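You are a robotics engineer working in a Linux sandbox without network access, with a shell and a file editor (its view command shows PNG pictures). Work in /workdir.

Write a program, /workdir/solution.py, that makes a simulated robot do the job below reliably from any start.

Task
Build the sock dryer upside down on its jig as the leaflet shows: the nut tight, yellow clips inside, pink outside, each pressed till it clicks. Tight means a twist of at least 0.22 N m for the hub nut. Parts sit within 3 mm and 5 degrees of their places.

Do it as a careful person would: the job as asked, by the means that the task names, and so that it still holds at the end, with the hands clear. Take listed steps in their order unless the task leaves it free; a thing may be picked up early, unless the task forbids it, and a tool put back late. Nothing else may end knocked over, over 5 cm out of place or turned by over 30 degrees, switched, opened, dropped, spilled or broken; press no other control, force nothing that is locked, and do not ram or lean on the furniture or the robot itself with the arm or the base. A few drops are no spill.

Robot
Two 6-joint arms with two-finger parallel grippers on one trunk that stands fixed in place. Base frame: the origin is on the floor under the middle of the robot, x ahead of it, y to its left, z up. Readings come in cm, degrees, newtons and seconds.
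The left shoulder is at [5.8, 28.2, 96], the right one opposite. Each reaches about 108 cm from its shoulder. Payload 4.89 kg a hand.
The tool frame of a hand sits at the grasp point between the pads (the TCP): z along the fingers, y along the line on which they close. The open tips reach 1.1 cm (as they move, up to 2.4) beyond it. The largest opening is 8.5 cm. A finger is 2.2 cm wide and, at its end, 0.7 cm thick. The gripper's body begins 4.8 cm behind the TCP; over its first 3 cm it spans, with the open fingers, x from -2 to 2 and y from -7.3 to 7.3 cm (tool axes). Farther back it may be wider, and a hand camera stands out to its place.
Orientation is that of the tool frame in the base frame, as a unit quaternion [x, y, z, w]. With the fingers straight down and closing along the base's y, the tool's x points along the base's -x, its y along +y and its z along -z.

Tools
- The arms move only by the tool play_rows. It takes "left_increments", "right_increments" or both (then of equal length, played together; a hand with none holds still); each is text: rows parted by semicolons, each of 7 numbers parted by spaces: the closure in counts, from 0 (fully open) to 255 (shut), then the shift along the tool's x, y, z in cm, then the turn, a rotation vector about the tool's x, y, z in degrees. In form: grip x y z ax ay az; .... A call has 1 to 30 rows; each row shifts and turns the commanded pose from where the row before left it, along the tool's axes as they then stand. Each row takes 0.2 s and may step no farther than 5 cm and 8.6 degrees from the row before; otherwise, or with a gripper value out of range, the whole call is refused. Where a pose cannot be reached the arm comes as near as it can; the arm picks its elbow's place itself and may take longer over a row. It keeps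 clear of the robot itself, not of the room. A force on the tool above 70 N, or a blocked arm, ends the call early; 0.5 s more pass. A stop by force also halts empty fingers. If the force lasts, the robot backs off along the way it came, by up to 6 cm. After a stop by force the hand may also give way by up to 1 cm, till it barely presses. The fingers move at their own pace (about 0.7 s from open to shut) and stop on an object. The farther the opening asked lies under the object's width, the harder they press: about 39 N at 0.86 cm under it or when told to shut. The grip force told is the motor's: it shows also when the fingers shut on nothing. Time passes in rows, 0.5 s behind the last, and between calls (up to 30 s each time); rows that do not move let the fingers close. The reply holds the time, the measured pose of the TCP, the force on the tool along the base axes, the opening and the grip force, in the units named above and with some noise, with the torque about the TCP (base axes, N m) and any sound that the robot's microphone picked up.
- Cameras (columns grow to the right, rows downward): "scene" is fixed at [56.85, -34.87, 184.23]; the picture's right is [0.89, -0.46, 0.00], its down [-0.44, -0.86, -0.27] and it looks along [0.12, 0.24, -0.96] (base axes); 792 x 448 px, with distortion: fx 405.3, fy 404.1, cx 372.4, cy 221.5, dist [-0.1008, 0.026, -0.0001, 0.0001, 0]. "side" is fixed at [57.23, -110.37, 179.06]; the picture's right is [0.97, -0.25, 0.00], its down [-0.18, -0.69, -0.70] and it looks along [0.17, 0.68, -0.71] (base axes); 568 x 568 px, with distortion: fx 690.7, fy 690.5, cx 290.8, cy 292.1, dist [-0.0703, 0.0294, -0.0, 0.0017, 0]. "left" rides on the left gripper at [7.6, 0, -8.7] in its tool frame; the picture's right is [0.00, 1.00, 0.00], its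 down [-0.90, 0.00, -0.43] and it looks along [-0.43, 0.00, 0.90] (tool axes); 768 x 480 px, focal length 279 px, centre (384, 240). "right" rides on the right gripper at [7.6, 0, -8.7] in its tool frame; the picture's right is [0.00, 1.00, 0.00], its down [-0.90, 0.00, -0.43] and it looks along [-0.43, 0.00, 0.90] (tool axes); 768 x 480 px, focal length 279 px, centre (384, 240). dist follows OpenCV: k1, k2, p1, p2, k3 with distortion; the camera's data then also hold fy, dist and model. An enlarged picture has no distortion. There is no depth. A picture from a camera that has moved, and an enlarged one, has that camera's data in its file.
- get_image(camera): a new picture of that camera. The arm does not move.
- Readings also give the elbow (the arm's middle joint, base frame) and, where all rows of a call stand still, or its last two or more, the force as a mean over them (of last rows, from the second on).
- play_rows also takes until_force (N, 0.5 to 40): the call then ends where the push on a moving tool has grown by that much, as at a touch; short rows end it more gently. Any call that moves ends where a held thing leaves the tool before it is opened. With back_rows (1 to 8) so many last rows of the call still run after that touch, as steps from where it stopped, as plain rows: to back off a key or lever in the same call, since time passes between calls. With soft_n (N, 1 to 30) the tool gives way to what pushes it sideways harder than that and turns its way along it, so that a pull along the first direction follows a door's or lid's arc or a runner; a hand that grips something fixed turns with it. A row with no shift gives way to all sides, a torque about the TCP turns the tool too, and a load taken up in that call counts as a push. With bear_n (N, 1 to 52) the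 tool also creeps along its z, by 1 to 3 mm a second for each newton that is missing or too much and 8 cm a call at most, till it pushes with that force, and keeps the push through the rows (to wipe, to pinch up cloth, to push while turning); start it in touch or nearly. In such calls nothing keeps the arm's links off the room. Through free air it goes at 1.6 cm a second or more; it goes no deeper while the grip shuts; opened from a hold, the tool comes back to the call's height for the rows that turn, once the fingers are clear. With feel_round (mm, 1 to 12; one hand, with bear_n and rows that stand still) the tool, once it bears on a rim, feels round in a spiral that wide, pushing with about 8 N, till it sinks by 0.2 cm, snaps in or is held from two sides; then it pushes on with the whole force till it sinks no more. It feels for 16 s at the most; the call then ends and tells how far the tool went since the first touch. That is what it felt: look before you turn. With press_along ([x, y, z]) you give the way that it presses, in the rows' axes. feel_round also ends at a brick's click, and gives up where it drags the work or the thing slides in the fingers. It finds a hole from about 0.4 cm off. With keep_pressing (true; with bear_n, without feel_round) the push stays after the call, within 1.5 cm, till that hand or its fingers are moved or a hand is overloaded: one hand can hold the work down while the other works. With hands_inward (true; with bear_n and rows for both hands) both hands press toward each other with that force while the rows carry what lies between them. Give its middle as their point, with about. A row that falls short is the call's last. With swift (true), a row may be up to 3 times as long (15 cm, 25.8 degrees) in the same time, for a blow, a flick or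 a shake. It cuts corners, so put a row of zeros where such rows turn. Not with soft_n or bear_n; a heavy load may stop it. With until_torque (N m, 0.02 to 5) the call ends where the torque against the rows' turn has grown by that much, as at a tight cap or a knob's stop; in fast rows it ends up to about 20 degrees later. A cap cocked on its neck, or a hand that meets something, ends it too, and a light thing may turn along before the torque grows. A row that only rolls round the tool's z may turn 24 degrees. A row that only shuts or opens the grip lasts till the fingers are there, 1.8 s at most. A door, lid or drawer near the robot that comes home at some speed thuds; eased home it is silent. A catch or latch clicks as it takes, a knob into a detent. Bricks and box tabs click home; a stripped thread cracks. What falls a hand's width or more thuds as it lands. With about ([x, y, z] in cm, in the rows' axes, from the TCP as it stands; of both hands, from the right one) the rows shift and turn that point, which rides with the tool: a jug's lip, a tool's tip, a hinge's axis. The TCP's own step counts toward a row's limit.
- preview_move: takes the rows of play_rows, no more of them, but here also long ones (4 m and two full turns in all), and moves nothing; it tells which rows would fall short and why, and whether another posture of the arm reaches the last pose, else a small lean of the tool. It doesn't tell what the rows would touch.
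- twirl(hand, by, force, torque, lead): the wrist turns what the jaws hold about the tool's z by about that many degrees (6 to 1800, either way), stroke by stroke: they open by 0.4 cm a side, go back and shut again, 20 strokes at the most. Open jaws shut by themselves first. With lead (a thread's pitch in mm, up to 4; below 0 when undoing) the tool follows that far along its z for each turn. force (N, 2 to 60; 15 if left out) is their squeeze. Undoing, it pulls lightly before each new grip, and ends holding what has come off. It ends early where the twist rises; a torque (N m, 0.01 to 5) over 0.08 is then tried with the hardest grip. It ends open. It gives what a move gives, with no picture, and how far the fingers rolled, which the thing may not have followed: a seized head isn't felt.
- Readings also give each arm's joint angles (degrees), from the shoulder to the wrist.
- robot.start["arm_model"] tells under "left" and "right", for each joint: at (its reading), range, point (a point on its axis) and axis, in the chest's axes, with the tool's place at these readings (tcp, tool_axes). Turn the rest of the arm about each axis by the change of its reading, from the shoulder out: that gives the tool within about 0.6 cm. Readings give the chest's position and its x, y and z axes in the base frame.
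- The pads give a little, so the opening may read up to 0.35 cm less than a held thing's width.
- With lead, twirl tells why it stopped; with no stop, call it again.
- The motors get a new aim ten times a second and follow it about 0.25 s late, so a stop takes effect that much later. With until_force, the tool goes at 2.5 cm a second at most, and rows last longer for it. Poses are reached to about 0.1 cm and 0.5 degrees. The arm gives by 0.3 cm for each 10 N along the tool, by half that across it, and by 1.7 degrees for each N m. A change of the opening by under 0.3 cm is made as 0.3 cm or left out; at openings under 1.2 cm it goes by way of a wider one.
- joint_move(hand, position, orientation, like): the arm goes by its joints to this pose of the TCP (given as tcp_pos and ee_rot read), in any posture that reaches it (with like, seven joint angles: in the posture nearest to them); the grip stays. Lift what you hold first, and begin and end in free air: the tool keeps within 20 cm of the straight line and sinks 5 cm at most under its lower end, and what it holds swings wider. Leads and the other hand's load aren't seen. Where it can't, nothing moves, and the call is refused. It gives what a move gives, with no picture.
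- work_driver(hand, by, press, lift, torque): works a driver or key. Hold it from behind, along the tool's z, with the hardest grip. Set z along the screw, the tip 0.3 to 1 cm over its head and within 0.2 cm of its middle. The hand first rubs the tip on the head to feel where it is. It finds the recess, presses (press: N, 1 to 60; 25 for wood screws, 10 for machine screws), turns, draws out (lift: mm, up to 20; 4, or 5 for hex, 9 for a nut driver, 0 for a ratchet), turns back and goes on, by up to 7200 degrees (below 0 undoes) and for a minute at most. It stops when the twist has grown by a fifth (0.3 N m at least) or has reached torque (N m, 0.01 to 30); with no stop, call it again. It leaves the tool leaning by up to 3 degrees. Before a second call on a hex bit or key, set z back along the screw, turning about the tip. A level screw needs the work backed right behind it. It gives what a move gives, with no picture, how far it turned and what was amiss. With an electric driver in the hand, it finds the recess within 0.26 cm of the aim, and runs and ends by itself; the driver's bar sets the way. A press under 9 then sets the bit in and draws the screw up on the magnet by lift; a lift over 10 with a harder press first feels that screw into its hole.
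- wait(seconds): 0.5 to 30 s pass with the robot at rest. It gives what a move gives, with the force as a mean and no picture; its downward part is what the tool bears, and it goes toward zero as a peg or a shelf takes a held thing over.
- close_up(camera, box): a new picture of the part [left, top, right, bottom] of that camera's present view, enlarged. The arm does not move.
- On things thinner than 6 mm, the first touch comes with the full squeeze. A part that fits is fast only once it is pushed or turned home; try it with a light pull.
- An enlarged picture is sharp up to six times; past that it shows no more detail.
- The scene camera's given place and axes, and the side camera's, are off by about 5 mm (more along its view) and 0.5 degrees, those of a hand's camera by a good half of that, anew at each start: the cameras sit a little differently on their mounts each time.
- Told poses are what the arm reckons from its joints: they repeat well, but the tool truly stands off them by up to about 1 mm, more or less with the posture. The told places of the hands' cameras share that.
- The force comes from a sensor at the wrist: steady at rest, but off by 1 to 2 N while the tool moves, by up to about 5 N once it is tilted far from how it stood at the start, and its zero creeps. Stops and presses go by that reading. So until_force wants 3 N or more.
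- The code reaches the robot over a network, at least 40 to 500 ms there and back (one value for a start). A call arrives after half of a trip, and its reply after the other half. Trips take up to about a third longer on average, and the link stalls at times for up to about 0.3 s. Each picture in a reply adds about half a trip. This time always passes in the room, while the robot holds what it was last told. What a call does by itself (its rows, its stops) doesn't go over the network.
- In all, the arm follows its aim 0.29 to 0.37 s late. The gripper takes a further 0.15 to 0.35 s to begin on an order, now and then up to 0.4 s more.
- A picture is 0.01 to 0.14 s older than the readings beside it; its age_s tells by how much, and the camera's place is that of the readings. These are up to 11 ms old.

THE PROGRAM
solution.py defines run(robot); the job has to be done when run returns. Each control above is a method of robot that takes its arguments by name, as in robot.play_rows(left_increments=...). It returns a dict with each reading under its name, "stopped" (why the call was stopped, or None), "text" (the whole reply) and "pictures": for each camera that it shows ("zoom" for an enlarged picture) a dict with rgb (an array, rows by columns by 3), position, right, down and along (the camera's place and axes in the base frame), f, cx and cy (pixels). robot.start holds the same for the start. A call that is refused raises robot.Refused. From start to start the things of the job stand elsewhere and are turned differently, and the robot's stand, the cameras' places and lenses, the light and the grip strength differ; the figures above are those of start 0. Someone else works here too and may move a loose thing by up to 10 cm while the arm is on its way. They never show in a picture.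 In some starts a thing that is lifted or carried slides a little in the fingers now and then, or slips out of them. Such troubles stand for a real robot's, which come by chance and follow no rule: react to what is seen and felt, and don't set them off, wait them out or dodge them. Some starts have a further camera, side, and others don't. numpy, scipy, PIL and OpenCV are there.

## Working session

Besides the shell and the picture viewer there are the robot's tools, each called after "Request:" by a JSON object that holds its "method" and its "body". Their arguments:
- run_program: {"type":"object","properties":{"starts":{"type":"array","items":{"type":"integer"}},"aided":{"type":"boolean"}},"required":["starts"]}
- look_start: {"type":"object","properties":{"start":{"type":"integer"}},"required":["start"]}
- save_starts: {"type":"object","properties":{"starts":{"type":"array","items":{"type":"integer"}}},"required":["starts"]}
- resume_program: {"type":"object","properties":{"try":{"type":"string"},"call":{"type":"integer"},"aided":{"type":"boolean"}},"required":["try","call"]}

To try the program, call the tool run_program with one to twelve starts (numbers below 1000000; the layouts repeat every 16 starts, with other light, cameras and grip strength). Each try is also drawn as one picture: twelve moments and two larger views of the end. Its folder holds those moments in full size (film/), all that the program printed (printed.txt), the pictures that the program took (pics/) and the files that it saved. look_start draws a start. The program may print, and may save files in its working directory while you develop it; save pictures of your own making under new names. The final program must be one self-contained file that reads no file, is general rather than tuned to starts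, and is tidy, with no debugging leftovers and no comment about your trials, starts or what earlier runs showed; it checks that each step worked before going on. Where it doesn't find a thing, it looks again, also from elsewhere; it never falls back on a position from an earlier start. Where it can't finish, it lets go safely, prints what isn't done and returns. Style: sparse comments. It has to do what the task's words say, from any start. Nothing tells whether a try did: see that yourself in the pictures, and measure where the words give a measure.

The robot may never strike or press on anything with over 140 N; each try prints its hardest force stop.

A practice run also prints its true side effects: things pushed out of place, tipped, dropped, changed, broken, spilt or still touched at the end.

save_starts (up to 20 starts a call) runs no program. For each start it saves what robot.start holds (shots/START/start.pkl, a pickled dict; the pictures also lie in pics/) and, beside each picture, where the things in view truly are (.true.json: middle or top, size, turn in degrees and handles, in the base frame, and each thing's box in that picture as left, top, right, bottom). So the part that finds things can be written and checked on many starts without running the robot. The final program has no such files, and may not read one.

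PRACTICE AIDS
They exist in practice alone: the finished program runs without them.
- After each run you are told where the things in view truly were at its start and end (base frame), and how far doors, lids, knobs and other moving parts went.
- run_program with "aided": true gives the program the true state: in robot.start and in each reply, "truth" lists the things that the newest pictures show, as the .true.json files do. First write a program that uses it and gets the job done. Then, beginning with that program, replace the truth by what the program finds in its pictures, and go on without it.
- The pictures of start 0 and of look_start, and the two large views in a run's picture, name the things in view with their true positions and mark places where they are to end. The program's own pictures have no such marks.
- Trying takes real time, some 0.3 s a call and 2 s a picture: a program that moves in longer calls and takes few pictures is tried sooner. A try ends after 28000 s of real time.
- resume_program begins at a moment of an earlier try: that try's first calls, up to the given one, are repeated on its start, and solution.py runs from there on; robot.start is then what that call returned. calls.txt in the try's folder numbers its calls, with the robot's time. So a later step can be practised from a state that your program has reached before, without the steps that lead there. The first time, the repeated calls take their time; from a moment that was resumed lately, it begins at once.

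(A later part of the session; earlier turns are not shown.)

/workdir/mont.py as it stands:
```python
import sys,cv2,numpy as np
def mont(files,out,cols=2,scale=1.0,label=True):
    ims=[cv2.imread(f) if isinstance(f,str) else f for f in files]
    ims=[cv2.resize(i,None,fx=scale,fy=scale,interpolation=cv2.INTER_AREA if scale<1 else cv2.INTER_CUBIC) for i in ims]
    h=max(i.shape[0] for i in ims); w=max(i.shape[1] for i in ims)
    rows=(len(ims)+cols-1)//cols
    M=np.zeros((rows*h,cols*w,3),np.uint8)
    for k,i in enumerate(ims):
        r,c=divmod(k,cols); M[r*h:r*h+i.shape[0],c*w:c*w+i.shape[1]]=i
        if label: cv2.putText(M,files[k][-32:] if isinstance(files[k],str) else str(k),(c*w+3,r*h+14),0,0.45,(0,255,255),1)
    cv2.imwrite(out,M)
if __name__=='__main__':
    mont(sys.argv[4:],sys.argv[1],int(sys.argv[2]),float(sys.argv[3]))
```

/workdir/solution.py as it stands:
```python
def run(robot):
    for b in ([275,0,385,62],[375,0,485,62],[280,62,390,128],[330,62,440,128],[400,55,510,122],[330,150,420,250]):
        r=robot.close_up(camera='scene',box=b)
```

View /workdir/v/a.png

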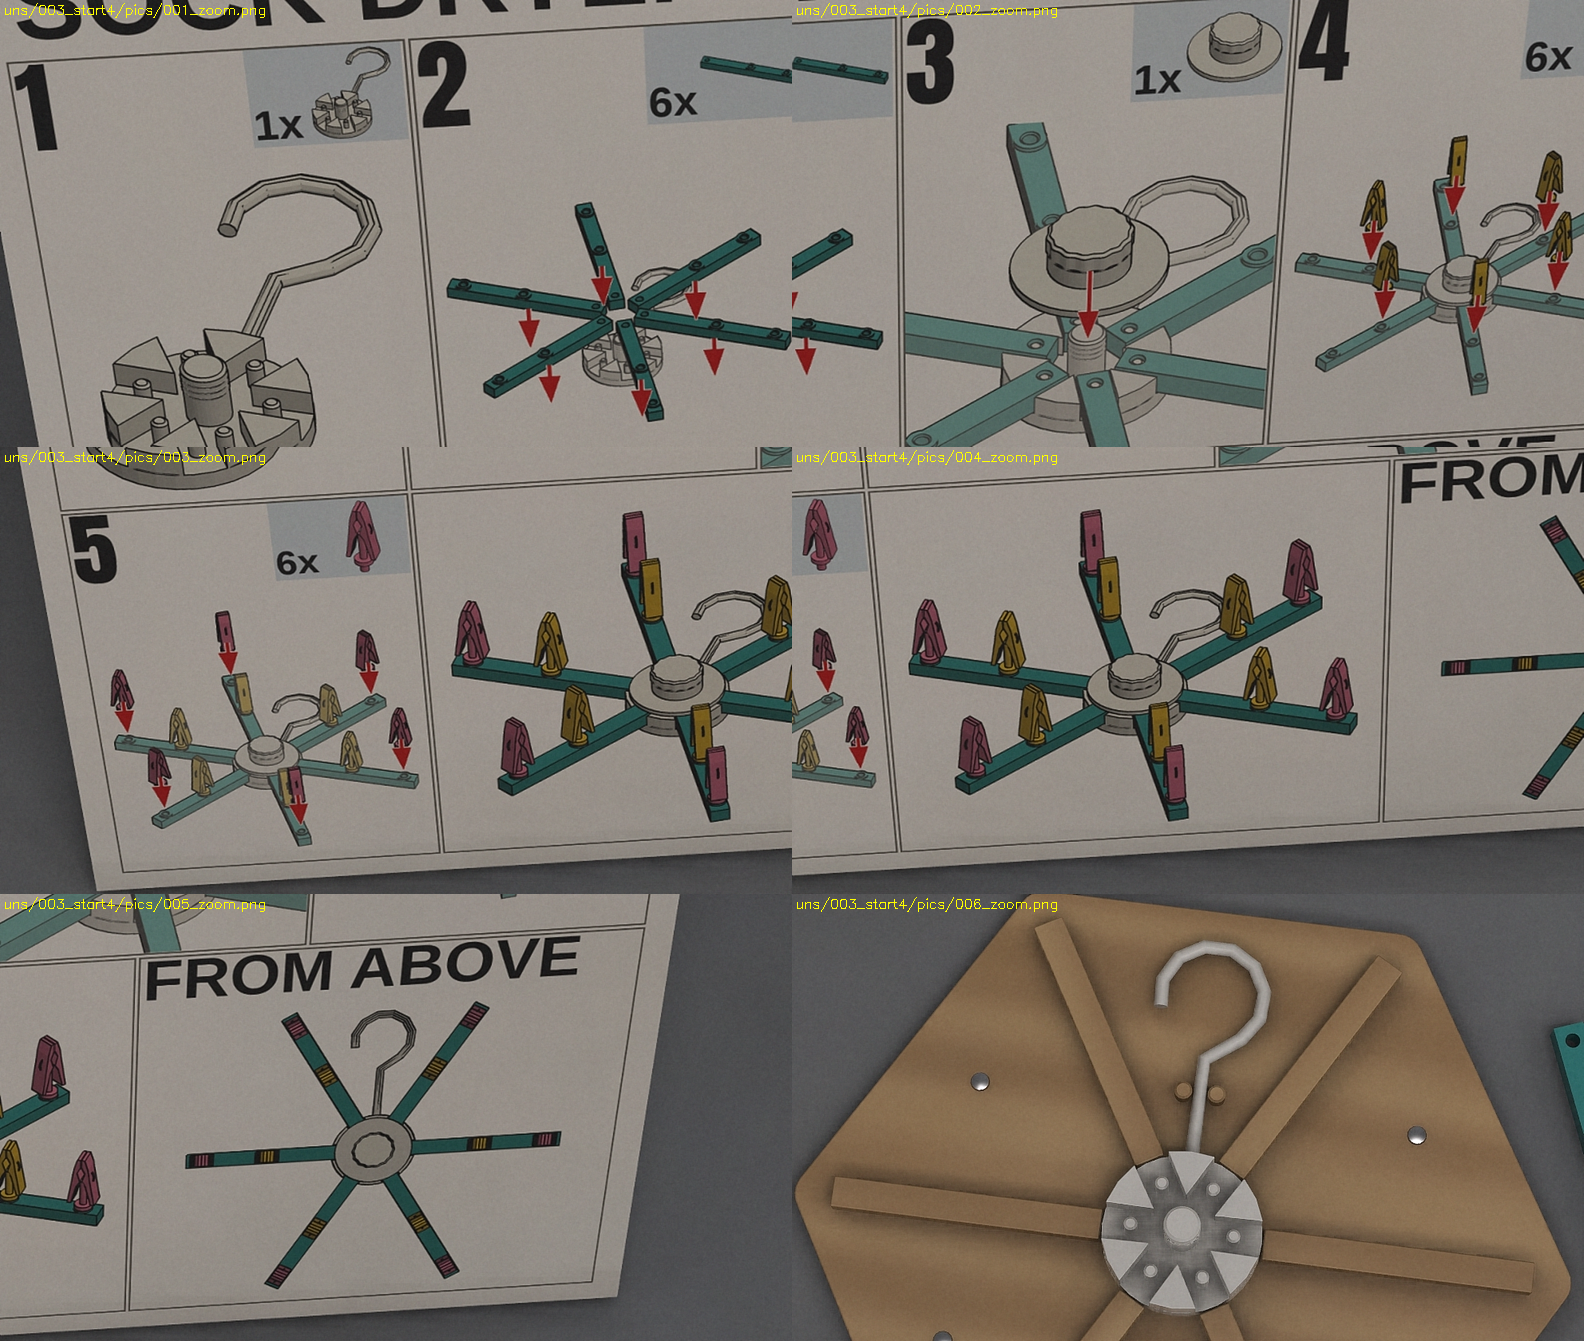

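```bash
cd /workdir; cat > lib0.py <<'E'
import numpy as np, cv2, pickle, time
from scipy.spatial.transform import Rotation as Rot
def Rz(a): return Rot.from_euler('z',a,degrees=True).as_matrix()
def Ry(a): return Rot.from_euler('y',a,degrees=True).as_matrix()
def Rx(a): return Rot.from_euler('x',a,degrees=True).as_matrix()
DOWN=np.diag([-1.,1,-1])
def ori(yaw,tilt=0,roll=0): return Rz(yaw)@Rx(roll)@Ry(-tilt)@DOWN
class H:
    def __init__(s,robot,n):
        s.r=robot;s.n=n;s.g=0;s.upd(robot.start);s.sync()
    def upd(s,r):
        s.last=r;s.p=np.array(r[s.n+'_tcp_pos']);s.R=Rot.from_quat(r[s.n+'_ee_rot']).as_matrix();s.F=np.array(r[s.n+'_wrist_force']);s.w=r[s.n+'_gripper_width']
    def sync(s): s.cp=s.p.copy();s.cR=s.R.copy()
    def go(s,p=None,R=None,g=None,step=4.5,n=None,hold=0,quiet=False,**kw):
        p=s.cp if p is None else np.array(p,float);R=s.cR if R is None else R
        if g is not None:s.g=g
        rv=Rot.from_matrix(s.cR.T@R).as_rotvec(degrees=True)
        n=n or max(1,int(np.ceil(max(np.linalg.norm(p-s.cp)/step,np.linalg.norm(rv)/8))))
        d=(p-s.cp)/n;rows=[];Rc=s.cR
        for i in range(n):
            rows.append(f"{s.g} "+" ".join(f"{v:.4f}" for v in list(Rc.T@d)+list(rv/n)));Rc=Rc@Rot.from_rotvec(rv/n,degrees=True).as_matrix()
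        rows+=[f"{s.g} 0 0 0 0 0 0"]*hold
        for i in range(0,len(rows),30):
            t=time.time()
            r=s.r.play_rows(**{s.n+'_increments':";".join(rows[i:i+30])},**kw)
        s.upd(r);s.cp=p;s.cR=R
        if not quiet: print(s.n,'go',p.round(2),'err',(s.p-p).round(2),Rot.from_matrix(s.R@R.T).as_rotvec(degrees=True).round(2),'F',s.F,'w',s.w,r[s.n+'_grasp_force'],r['stopped'],list(r.get('pictures',{})),'t',r['t'],round(time.time()-t,1))
        if r['stopped'] or kw: s.sync()
        return r
    def zoom(s,P,half,cam=None):
        c=np.array([7.6,0,-8.7]);A=np.array([[0,1,0],[-.9035,0,-.4286],[-.4286,0,.9035]])
        v=A@(s.R.T@(np.array(P)-s.p)-c);u=384+279.3*v[0]/v[2];w=240+279.3*v[1]/v[2]
        hw=half;hh=half*480/768
        u=np.clip(u,hw,768-hw);w=np.clip(w,hh,480-hh)
        return s.r.close_up(camera=s.n,box=[int(u-hw),int(w-hh),int(u+hw),int(w+hh)])
E
cat > t1.py <<'E'
def run(robot):
    L=H(robot,'left');R=H(robot,'right')
    r=R.go([80,-9,92],ori(0)); print(r['text']); print({k:(v if k!='rgb' else v.shape) for p in r['pictures'].values() for k,v in p.items()})
    hub=[82,-9,77]
    robot.get_image(camera='right');R.zoom(hub,100)
    R.go([80,-9,86],ori(0,25));robot.get_image(camera='right');R.zoom(hub,130)
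    R.go([82,-9,86],ori(0,-25));robot.get_image(camera='right');R.zoom(hub,130)
    R.go([82,-9,88],ori(80,0));robot.get_image(camera='right');R.zoom(hub,130)
    R.go([82,-9,88],ori(-80,0));robot.get_image(camera='right');R.zoom(hub,130)
    R.go([60,-30,100],ori(0,0))
    L.go([75,22.5,88],ori(0,30));robot.get_image(camera='left');L.zoom([80,22.5,78],100);L.zoom([75.4,18,75],70);L.zoom([75.4,28,75],70)
    L.go([72,22.5,82],ori(0,45));robot.get_image(camera='left');L.zoom([80,22.5,78],100);L.zoom([75.4,18,75],70)
    L.go([75,22.5,90],ori(0,30))
    L.go([100,25,84],ori(-10,40));robot.get_image(camera='left');L.zoom([108.1,24.8,75],70)
    L.go([75,22.5,90],ori(0,0))
    L.go([78,22.5,88],ori(0,-30));robot.get_image(camera='left');L.zoom([75.4,22.4,75],130)
    for k in range(3): print(robot.preview_move(left_increments=f"0 {-10*k-10} 0 0 0 30 0")['text'])
E
cat lib0.py t1.py > solution.py
```

```text
(no output)
```

Request:
{"method": "run_program", "body": {"starts": [0], "aided": true}}

```text
start 0: the program ran to its end; ended at 36 s after 36 calls; force stops 0; side effects: none; picture: runs/004_start0/film.png
truly, at the start (base frame, cm): dryer arm middle [75.4, 22.4, 74.7], turned -89.0 degrees; dryer arm middle [66.2, -28.5, 74.7], turned -68.0 degrees; dryer arm middle [67.7, 7.2, 74.7], turned 31.0 degrees; dryer arm middle [68.7, -53.1, 74.7], turned -155.0 degrees; dryer arm middle [70.3, 21.4, 74.7], turned 101.0 degrees; dryer arm middle [74.7, -36.7, 74.7], turned -98.0 degrees; hub nut middle [108.1, 24.8, 75.2], turned 168.0 degrees; yellow sock clip middle [80.0, 28.0, 78.0], turned -90.0 degrees; yellow sock clip middle [80.0, 22.5, 78.0], turned -90.0 degrees; yellow sock clip middle [80.0, 17.0, 78.0], turned -90.0 degrees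; yellow sock clip middle [85.6, 28.0, 78.0], turned -90.0 degrees; yellow sock clip middle [85.6, 22.5, 78.0], turned -90.0 degrees; yellow sock clip middle [85.6, 17.0, 78.0], turned -90.0 degrees; pink sock clip middle [80.0, -35.0, 78.0], turned -90.0 degrees; pink sock clip middle [80.0, -40.5, 78.0], turned -90.0 degrees; pink sock clip middle [80.0, -46.0, 78.0], turned -90.0 degrees
truly, at the end (base frame, cm): dryer arm middle [75.4, 22.4, 74.7], turned -89.0 degrees; dryer arm middle [66.2, -28.5, 74.7], turned -68.0 degrees; dryer arm middle [67.7, 7.2, 74.7], turned 31.0 degrees; dryer arm middle [68.7, -53.1, 74.7], turned -155.0 degrees; dryer arm middle [70.3, 21.4, 74.7], turned 101.0 degrees; dryer arm middle [74.7, -36.7, 74.7], turned -98.0 degrees; hub nut middle [108.1, 24.8, 75.2], turned 168.0 degrees; yellow sock clip middle [80.0, 28.0, 78.0], turned -90.0 degrees; yellow sock clip middle [80.0, 22.5, 78.0], turned -90.0 degrees; yellow sock clip middle [80.0, 17.0, 78.0], turned -90.0 degrees; yellow sock clip middle [85.6, 28.0, 78.0], turned -90.0 degrees; yellow sock clip middle [85.6, 22.5, 78.0], turned -90.0 degrees; yellow sock clip middle [85.6, 17.0, 78.0], turned -90.0 degrees; pink sock clip middle [80.0, -35.0, 78.0], turned -90.0 degrees; pink sock clip middle [80.0, -40.5, 78.0], turned -90.0 degrees; pink sock clip middle [80.0, -46.0, 78.0], turned -90.0 degrees
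eft_ee_rot: [0.0, 1.0, 0.0, 0.0]
left_wrist_force: [0.2, 0.0, -0.1]
left_ft_torque: [-0.01, 0.04, 0.02]
left_gripper_width: 8.51
left_grasp_force: 0.0
left_joint angles: [0.8, 4.8, 0.0, 97.2, 102.0, 90.0, 0.8]
left_elbow: [9.61, 41.3, 138.3]
right_tcp_pos: [79.98, -8.93, 91.94]
right_ee_rot: [-0.001, 1.0, 0.0, -0.002]
right_wrist_force: [-0.4, 0.2, 0.3]
right_ft_torque: [-0.04, -0.08, 0.02]
right_gripper_width: 8.51
right_grasp_force: 0.0
right_joint angles: [14.5, 48.1, 0.0, 53.9, 101.9, 90.0, 14.5]
right_elbow: [36.49, -33.39, 124.39]
right joints allow a turn about the tool's z of: [160.0, -190.0]
chest position: [-0.0, -0.01, 95.99]
chest axes: [[1.0, 0.0001, -0.0001], [-0.0001, 1.0, 0.0], [0.0001, 0.0, 1.0]]
{}
right go [80. -9. 86.] err [0.   0.14 0.01] [0.2  0.04 0.16] F [0.3 0.2 0.3] w 8.51 0.1 None [] t 4.5 1.2
right go [82. -9. 86.] err [-0.2   0.05 -0.02] [ 0.05 -4.72  0.22] F [-0.9 -0.4  0.8] w 8.51 0.2 None [] t 7.6 1.4
right go [82. -9. 88.] err [-0.39  0.   -0.01] [ 0.09 -4.56  0.26] F [-0.1  0.   0. ] w 8.51 0.1 None [] t 11.3 1.7
right go [82. -9. 88.] err [-0.34  0.03 -0.01] [ 0.15 -4.46  0.07] F [-0.1 -0.1  0.3] w 8.51 0.0 None [] t 17.0 2.6
right go [ 60. -30. 100.] err [-1.27 -0.02 -1.9 ] [ 0.23 -4.7  -0.23] F [0.  0.1 0.4] w 8.51 0.1 None [] t 20.7 1.7
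left go [75.  22.5 88. ] err [-0.03 -0.04  0.06] [0.11 0.2  0.03] F [2.1 0.8 0.1] w 8.51 0.0 None [] t 22.8 1.2
left go [72.  22.5 82. ] err [ 0.03 -0.02  0.  ] [ 0.   -0.03  0.  ] F [3.4 0.8 0.5] w 8.51 0.1 None [] t 25.4 0.7
left go [75.  22.5 90. ] err [ 0.03 -0.07  0.06] [ 0.11 -0.13  0.03] F [ 2.5  0.8 -0.5] w 8.51 0.1 None [] t 27.9 0.8
left go [100.  25.  84.] err [-0.03 -0.05  0.04] [-0.04  0.22  0.09] F [ 3.1  0.5 -0.6] w 8.51 0.0 None [] t 30.0 1.3
left go [75.  22.5 90. ] err [ 0.   -0.04  0.06] [ 0.   -0.23 -0.23] F [0.2 0.2 0.2] w 8.51 0.1 None [] t 32.8 1.2
left go [78.  22.5 88. ] err [ 0.   -0.03  0.03] [ 0.08 -0.2  -0.14] F [-1.5 -1.1  1.4] w 8.51 0.1 None [] t 34.5 0.9
left hand would fall short: row 1 (row 1: joint 3 at its end (1 is at the shoulder); short by 8.5 cm and 25.0 degrees; no clear posture reaches the last pose from here)
left hand would fall short: row 1 (row 1: joint 3 at its end (1 is at the shoulder); short by 17.7 cm and 26.0 degrees; no clear posture reaches the last pose from here)
left hand would fall short: row 1 (row 1: joint 3 at its end (1 is at the shoulder); short by 27.3 cm and 27.0 degrees; no clear posture reaches the last pose from here)
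```

```bash
cd /workdir; ls runs/004_start0/pics/*.png | xargs -n1 basename | tr '\n' ' '; head -12 runs/004_start0/printed.txt; cd runs/004_start0/pics; python /workdir/mont.py /workdir/v/a.png 2 1 $(ls *.png | grep -v ^000 | head -8);  python /workdir/mont.py /workdir/v/b.png 2 1 $(ls *.png | grep -v ^000 | tail -n +11 | head -10)
```

```text
000_left.png 000_right.png 000_scene.png 000_side.png 002_right.png 003_zoom.png 005_right.png 006_zoom.png 009_right.png 010_zoom.png 013_right.png 014_zoom.png 017_right.png 018_zoom.png 022_left.png 023_zoom.png 024_zoom.png 025_zoom.png 027_left.png 028_zoom.png 029_zoom.png 033_left.png 034_zoom.png 038_left.png 039_zoom.png right go [80. -9. 92.] err [-0.02  0.07 -0.06] [0.   0.23 0.11] F [-0.4  0.2  0.3] w 8.51 0.0 None [] t 2.2 1.3
t: 2.2
left_tcp_pos: [57.76, 27.89, 105.96]
left_ee_rot: [0.0, 1.0, 0.0, 0.0]
left_wrist_force: [0.2, 0.0, -0.1]
left_ft_torque: [-0.01, 0.04, 0.02]
left_gripper_width: 8.51
left_grasp_force: 0.0
left_joint angles: [0.8, 4.8, 0.0, 97.2, 102.0, 90.0, 0.8]
left_elbow: [9.61, 41.3, 138.3]
right_tcp_pos: [79.98, -8.93, 91.94]
right_ee_rot: [-0.001, 1.0, 0.0, -0.002]
```

View /workdir/v/a.png

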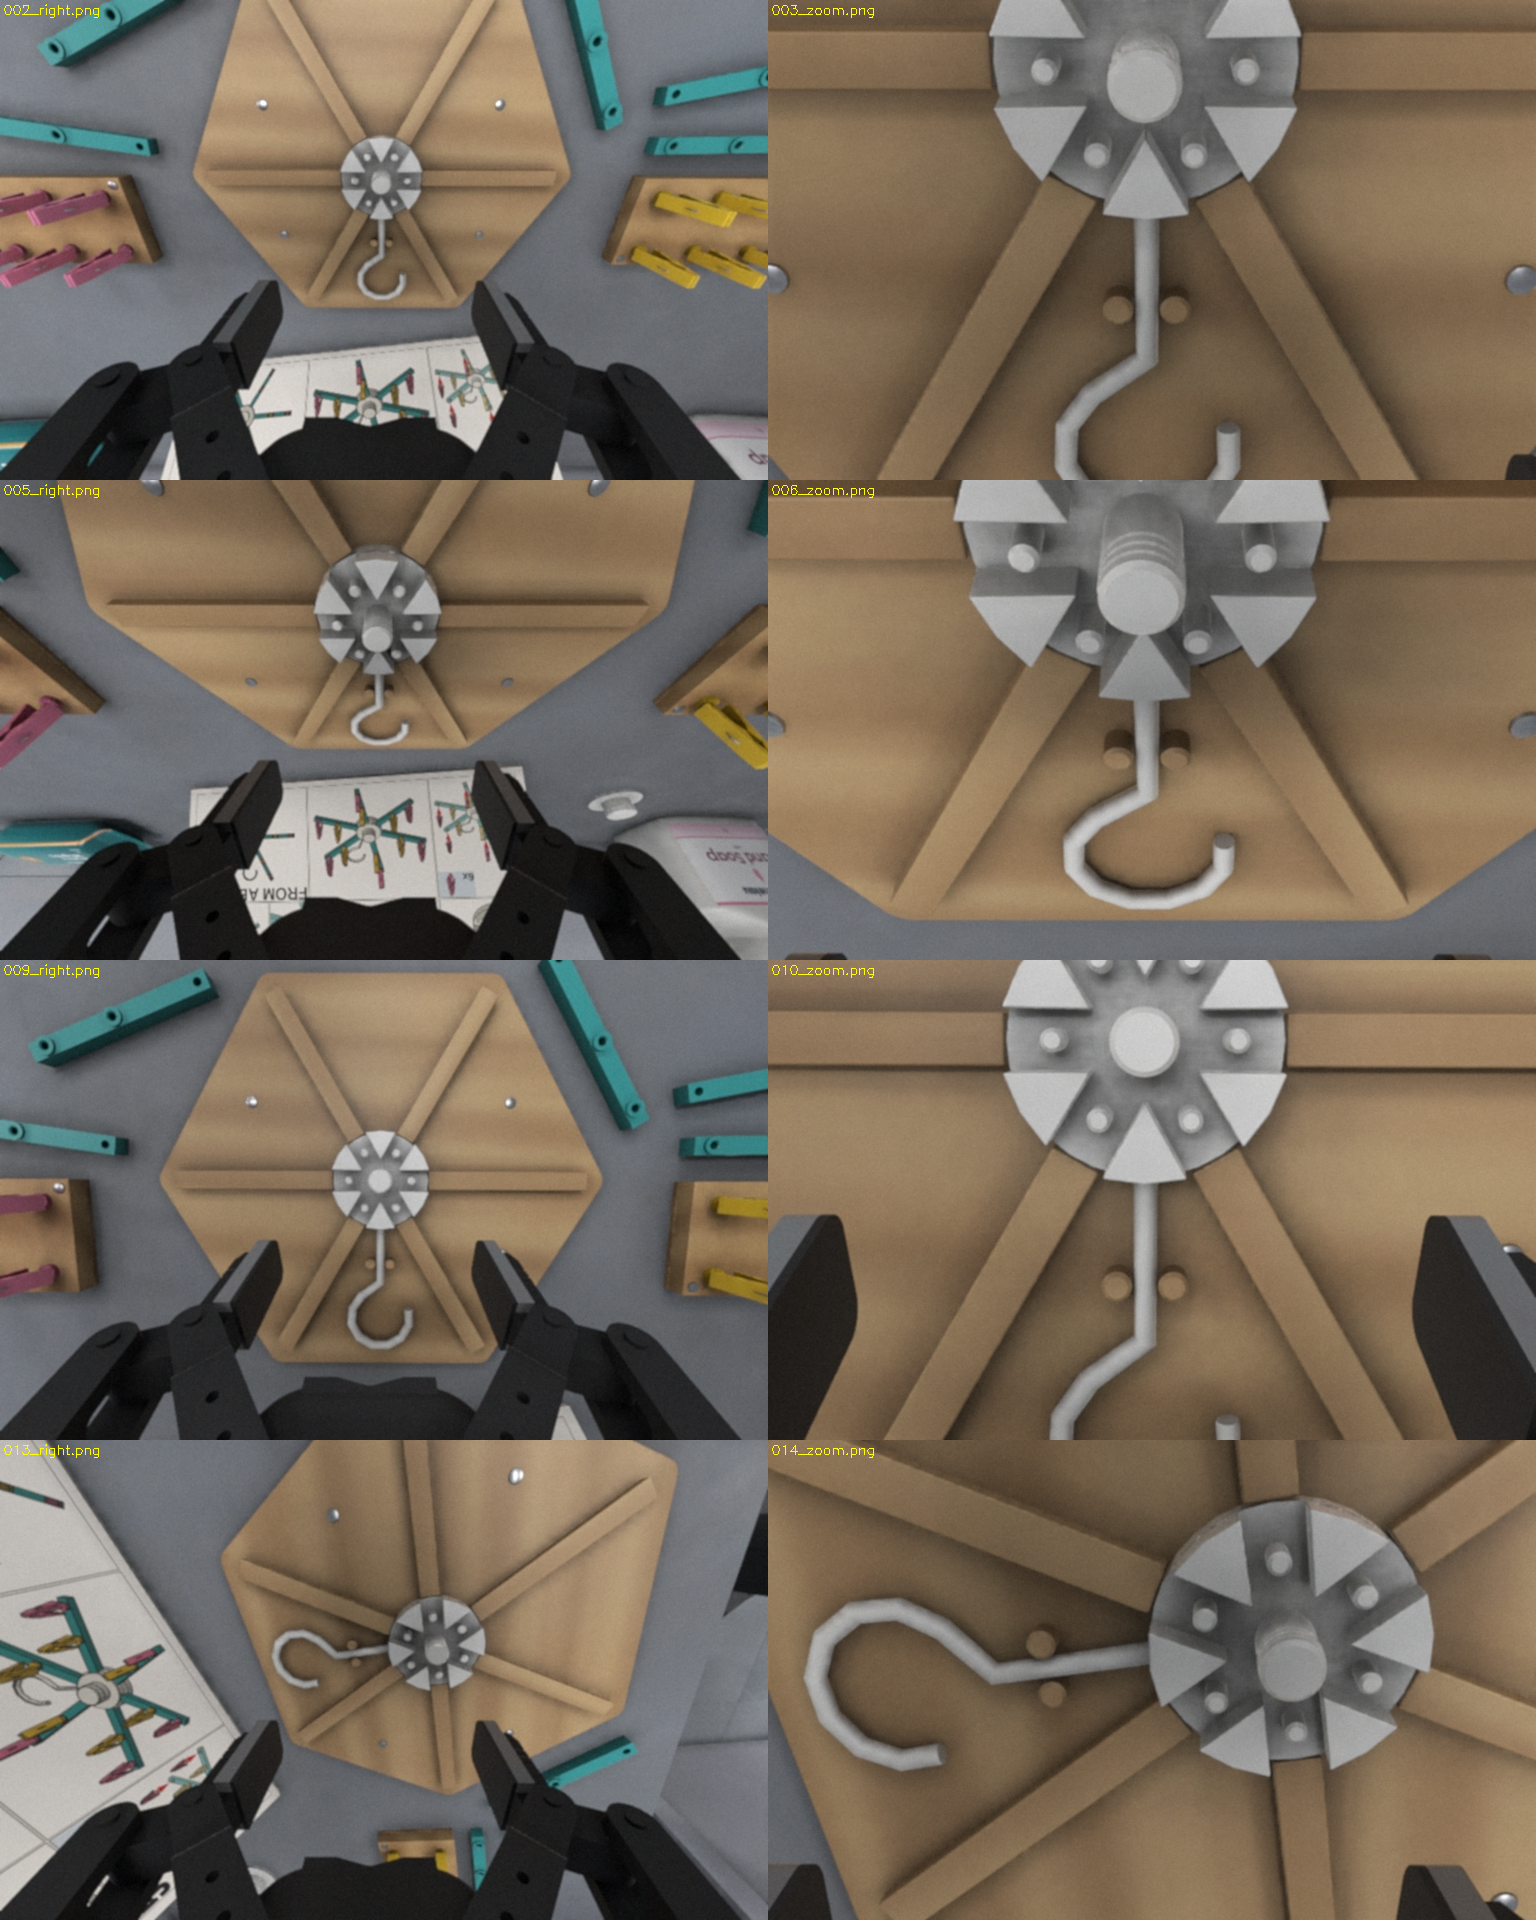

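View /workdir/v/b.png

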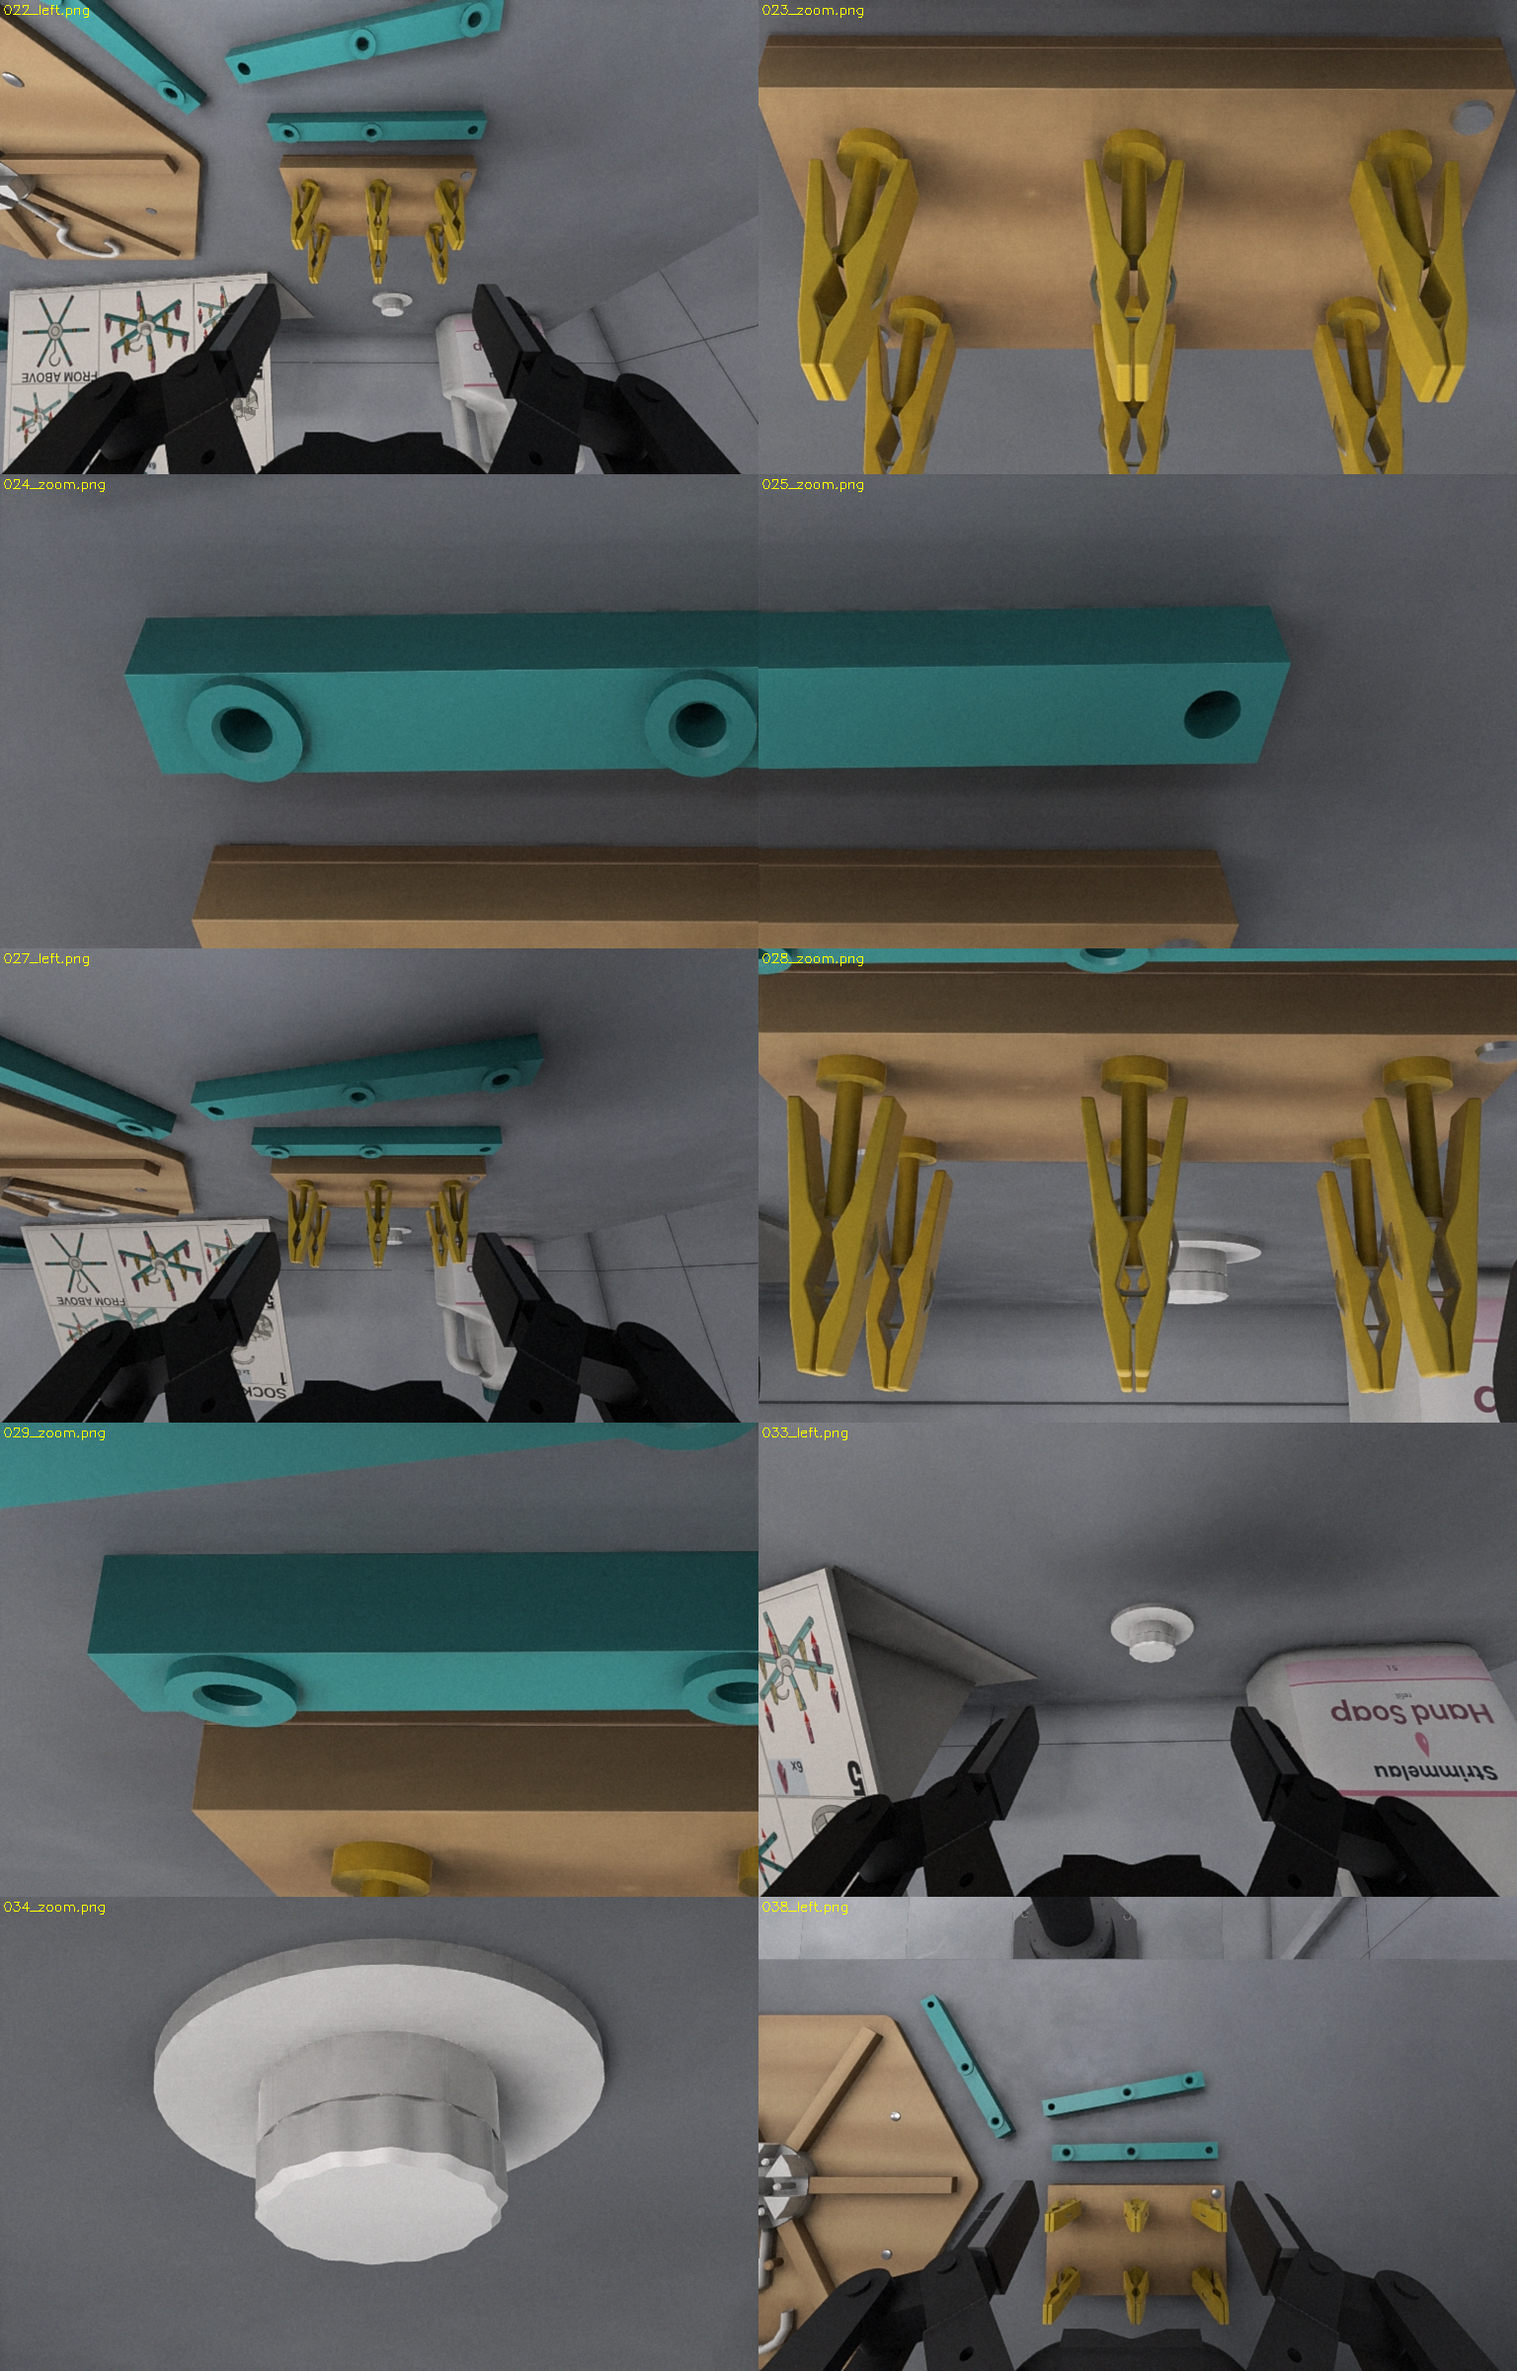

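```bash
cd /workdir; python - <<'E'
import pickle,json,numpy as np
for s in range(16):
    d=pickle.load(open(f'shots/{s}/start.pkl','rb'))
    T={}
    for c in d['pictures']:
        for t in json.load(open(f'shots/{s}/pics/000_{c}.true.json'))['things']:
            T[(t['name'],tuple(t['centre']))]=t
    y=[k[1] for k in sorted(T) if 'yellow' in k[0]];p=[k[1] for k in sorted(T) if 'pink' in k[0]]
    hub=np.array([y[0][0],y[0][1]-26])
    print(s,'yellow',y[0][:2],y[-1][:2],len(y),'pink',p[0][:2],p[-1][:2],len(p),{T[k]['yaw'] for k in T if 'clip' in k[0]},'hub',hub,'dL %.1f dR %.1f'%(np.linalg.norm(hub-[6,42]),np.linalg.norm(hub-[6,-42])), set(k[0] for k in T) if s==0 else '')
d=pickle.load(open(f'shots/1/start.pkl','rb')); print(d['arm_model']); print(d['pictures']['scene'].keys(), d['pictures']['left'].keys())
E
```

```text
0 yellow (80.0, 17.0) (85.6, 28.0) 6 pink (80.0, -46.0) (80.0, -35.0) 3 {-90.0} hub [80. -9.] dL 89.9 dR 81.0 {'dryer arm', 'pink sock clip', 'hub nut', 'yellow sock clip'}
1 yellow (85.0, 27.0) (90.6, 38.0) 6 pink (85.0, -36.0) (85.0, -25.0) 3 {-90.0} hub [85.  1.] dL 89.0 dR 89.9 
2 yellow (80.0, 12.0) (85.6, 23.0) 6 pink (80.0, -51.0) (80.0, -40.0) 3 {-90.0} hub [ 80. -14.] dL 92.8 dR 79.1 
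3 yellow (85.0, 22.0) (90.6, 33.0) 6 pink (85.0, -41.0) (85.0, -30.0) 3 {-90.0} hub [85. -4.] dL 91.4 dR 87.7 
4 yellow (80.0, 27.0) (85.6, 38.0) 6 pink (80.0, -36.0) (80.0, -25.0) 3 {-90.0} hub [80.  1.] dL 84.6 dR 85.6 
5 yellow (85.0, 17.0) (90.6, 28.0) 6 pink (85.0, -46.0) (85.0, -35.0) 3 {-90.0} hub [85. -9.] dL 94.0 dR 85.6 
6 yellow (80.0, 27.0) (85.6, 38.0) 6 pink (80.0, -36.0) (80.0, -25.0) 3 {-90.0} hub [80.  1.] dL 84.6 dR 85.6 
7 yellow (80.0, 27.0) (85.6, 38.0) 6 pink (80.0, -36.0) (80.0, -25.0) 3 {-90.0} hub [80.  1.] dL 84.6 dR 85.6 
8 yellow (85.0, 22.0) (90.6, 33.0) 6 pink (85.0, -41.0) (85.0, -30.0) 3 {-90.0} hub [85. -4.] dL 91.4 dR 87.7 
9 yellow (85.0, 12.0) (90.6, 23.0) 6 pink (85.0, -51.0) (85.0, -40.0) 3 {-90.0} hub [ 85. -14.] dL 96.8 dR 83.8 
10 yellow (85.0, 17.0) (90.6, 28.0) 6 pink (85.0, -46.0) (85.0, -35.0) 3 {-90.0} hub [85. -9.] dL 94.0 dR 85.6 
11 yellow (80.0, 22.0) (85.6, 33.0) 6 pink (80.0, -41.0) (80.0, -30.0) 3 {-90.0} hub [80. -4.] dL 87.1 dR 83.2 
12 yellow (80.0, 27.0) (85.6, 38.0) 6 pink (80.0, -36.0) (80.0, -25.0) 3 {-90.0} hub [80.  1.] dL 84.6 dR 85.6 
13 yellow (80.0, 22.0) (85.6, 33.0) 6 pink (80.0, -41.0) (80.0, -30.0) 3 {-90.0} hub [80. -4.] dL 87.1 dR 83.2 
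14 yellow (80.0, 17.0) (85.6, 28.0) 6 pink (80.0, -46.0) (80.0, -35.0) 3 {-90.0} hub [80. -9.] dL 89.9 dR 81.0 
15 yellow (85.0, 22.0) (90.6, 33.0) 6 pink (85.0, -41.0) (85.0, -30.0) 3 {-90.0} hub [85. -4.] dL 91.4 dR 87.7 
{'left': {'at': [-14.32, 0.04, 0.0, 113.29, 113.24, 90.05, -14.34], 'range': [[-170.0, 170.0], [-95.0, 112.0], [0.0, 0.0], [2.0, 164.0], [-66.0, 273.0], [-170.0, 170.0], [-175.0, 175.0]], 'point': [[6.0, 42.0, 0.0], [9.41, 28.63, 0.0], [9.41, 28.63, 0.0], [6.2, 41.33, 42.5], [41.08, 50.23, 26.98], [44.22, 37.93, 26.98], [53.89, 40.41, 16.96]], 'axis': [[0.0, 0.0, -1.0], [-0.2474, 0.9689, 0.0], [0.0, 0.0, 0.0], [-0.2474, 0.9689, 0.0], [0.2474, -0.9689, 0.0], [0.9689, 0.2474, -0.0014], [0.0016, -0.0005, 1.0]], 'slides': [False, False, False, False, False, False, False], 'tcp': [53.87, 40.41, 2.76], 'tool_axes': [[-1.0, 0.0003, 0.0016], [0.0003, 1.0, 0.0005], [-0.0016, 0.0005, -1.0]]}, 'right': {'at': [20.36, 13.68, 0.0, 93.45, 107.14, 90.0, 20.36], 'range': [[-170.0, 170.0], [-95.0, 112.0], [0.0, 0.0], [2.0, 164.0], [-66.0, 273.0], [-170.0, 170.0], [-175.0, 175.0]], 'point': [[6.0, -42.0, 0.0], [1.2, -29.06, 0.0], [1.2, -29.06, 0.0], [15.18, -37.85, 41.29], [50.3, -24.81, 29.75], [45.88, -12.91, 29.75], [55.26, -9.43, 19.75]], 'axis': [[0.0, 0.0, 1.0], [-0.3479, 0.9375, 0.0], [0.0, 0.0, 0.0], [-0.3479, 0.9375, 0.0], [0.3479, -0.9375, 0.0], [-0.9375, -0.3479, -0.0002], [0.0002, 0.0, -1.0]], 'slides': [False, False, False, False, False, False, False], 'tcp': [55.26, -9.43, 5.54], 'tool_axes': [[-1.0, 0.0, -0.0002], [0.0, 1.0, 0.0], [0.0002, 0.0, -1.0]]}}
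dict_keys(['position', 'right', 'down', 'along', 'f', 'cx', 'cy', 'fy', 'dist', 'model', 'age_s', 'rgb']) dict_keys(['position', 'right', 'down', 'along', 'f', 'cx', 'cy', 'age_s', 'rgb'])
```

```bash
cd /workdir; cat > kin0.py <<'E'
import numpy as np
from lib0 import *
def ik(side,p,R):
    s=1 if side=='left' else -1
    t=R[:,2];W=np.array(p)-24.22*t-[6,42*s,96]
    rr=np.hypot(W[0],W[1]);a=np.arctan2(W[1],W[0])+s*np.arcsin(13.4/rr)
    u=np.array([np.cos(a),np.sin(a),0]);n=np.array([-np.sin(a),np.cos(a),0])
    e=np.cross(t,n);e/=np.linalg.norm(e)
    V=W-10*e;x,z=V@u,V[2];d=np.hypot(x,z)
    q7=np.degrees(np.arctan2(R[:,1]@e,-R[:,0]@e))
    return 81.7-d,q7
if __name__=='__main__':
  print(ik('right',[79.98,-8.93,91.94],ori(0)),ik('left',[57.75,27.88,105.96],ori(0)),ik('right',[81.8,-8.95,86],ori(0,-20.3)))
  for hx in (80,85):
    for hy in (-14,-9,-4,1):
        print('hub',hx,hy)
        for col,r,sg in (('yel',8.8,1),('pink',14.7,-1)):
            for side in ('left','right'):
                o=[]
                for ph in (30,90,150,-150,-90,-30):
                    p=[hx+r*np.cos(np.radians(ph)),hy+r*np.sin(np.radians(ph)),82]
                    ts=[t for t in sorted(range(-60,61),key=abs) if ik(side,p,ori(ph,t))[0]>0.7]
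                    o.append(ts[0] if ts else None)
                b=[]
                for i in (0,1):
                  for j in (0,1,2):
                    p=[hx+5.6*i,hy+sg*(26+5.5*j),80.5]
                    ts=[t for t in sorted(range(-60,61),key=abs) if ik(side,p,ori(90,t))[0]>0.7]
                    b.append(ts[0] if ts else None)
                print('  ',col,side,o,'block',b)
E
python kin0.py
```

```text
(np.float64(8.932262985577125), np.float64(14.567059940416996)) (np.float64(27.595217525639065), np.float64(-0.7956768126993391)) (np.float64(0.04408793267936062), np.float64(12.13383604810342))
hub 80 -14
   yel left [31, 0, 0, 0, 27, 27] block [0, 0, 0, 0, 0, 0]
   yel right [0, 0, 0, 0, 0, 0] block [1, 14, 27, 21, 36, None]
   pink left [None, 0, 0, 0, 48, None] block [None, None, None, None, None, None]
   pink right [6, 0, 0, 0, 0, 0] block [0, 0, 0, 0, 0, 0]
hub 80 -9
   yel left [13, 0, 0, 0, 15, 18] block [0, 0, 0, 0, 0, 0]
   yel right [0, 0, 0, 0, 0, 0] block [12, 26, 45, 34, None, None]
   pink left [28, 0, 0, 0, 30, 38] block [None, None, None, None, None, None]
   pink right [11, 0, 0, 0, 0, 0] block [0, 0, 0, 0, 0, 0]
hub 80 -4
   yel left [2, 0, 0, 0, 3, 11] block [0, 0, 0, 0, 0, 0]
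   yel right [2, 0, 0, 0, 0, 0] block [25, 42, None, None, None, None]
   pink left [15, 0, 0, 0, 17, 27] block [None, None, None, None, None, None]
   pink right [16, 0, 0, 0, 0, 3] block [0, 0, 0, 0, 0, 0]
hub 80 1
   yel left [0, 0, 0, 0, 0, 5] block [0, 0, 0, 0, 0, 0]
   yel right [8, 0, 0, 0, 0, 0] block [40, None, None, None, None, None]
   pink left [7, 0, 0, 0, 5, 20] block [-33, None, None, None, None, None]
   pink right [23, 10, 0, 0, 0, 10] block [0, 0, 0, 0, 0, 0]
hub 85 -14
   yel left [None, -4, 0, -16, None, 43] block [0, 0, 0, 0, 0, 0]
   yel right [3, 0, 0, 0, 0, 0] block [19, 33, None, 54, None, None]
   pink left [None, 0, 0, -3, None, None] block [None, None, None, None, None, None]
   pink right [17, 0, 0, 0, 0, 9] block [0, 0, 0, 0, 0, 0]
hub 85 -9
   yel left [41, 0, 0, 0, 34, 31] block [0, 0, 0, 0, 0, 0]
   yel right [7, 0, 0, 0, 0, 0] block [32, None, None, None, None, None]
   pink left [None, 0, 0, 0, None, None] block [None, None, None, None, None, None]
   pink right [23, 5, 0, 0, 0, 14] block [0, 0, 0, 0, 0, 0]
hub 85 -4
   yel left [22, 0, 0, 0, 21, 23] block [0, 0, 0, 0, 0, 0]
   yel right [13, 3, 0, 0, 0, 6] block [52, None, None, None, None, None]
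   pink left [42, 0, 0, 0, 37, 45] block [None, None, None, None, None, None]
   pink right [29, 16, 0, 0, 0, 21] block [0, 0, 0, 0, 0, 0]
hub 85 1
   yel left [11, 0, 0, 0, 9, 16] block [0, 0, 0, 0, 0, 0]
   yel right [18, 14, 0, 0, 0, 15] block [None, None, None, None, None, None]
   pink left [26, 0, 0, 0, 23, 34] block [None, None, None, None, None, None]
   pink right [38, 28, 0, 0, 0, 31] block [0, 0, 0, 0, 0, 0]
```

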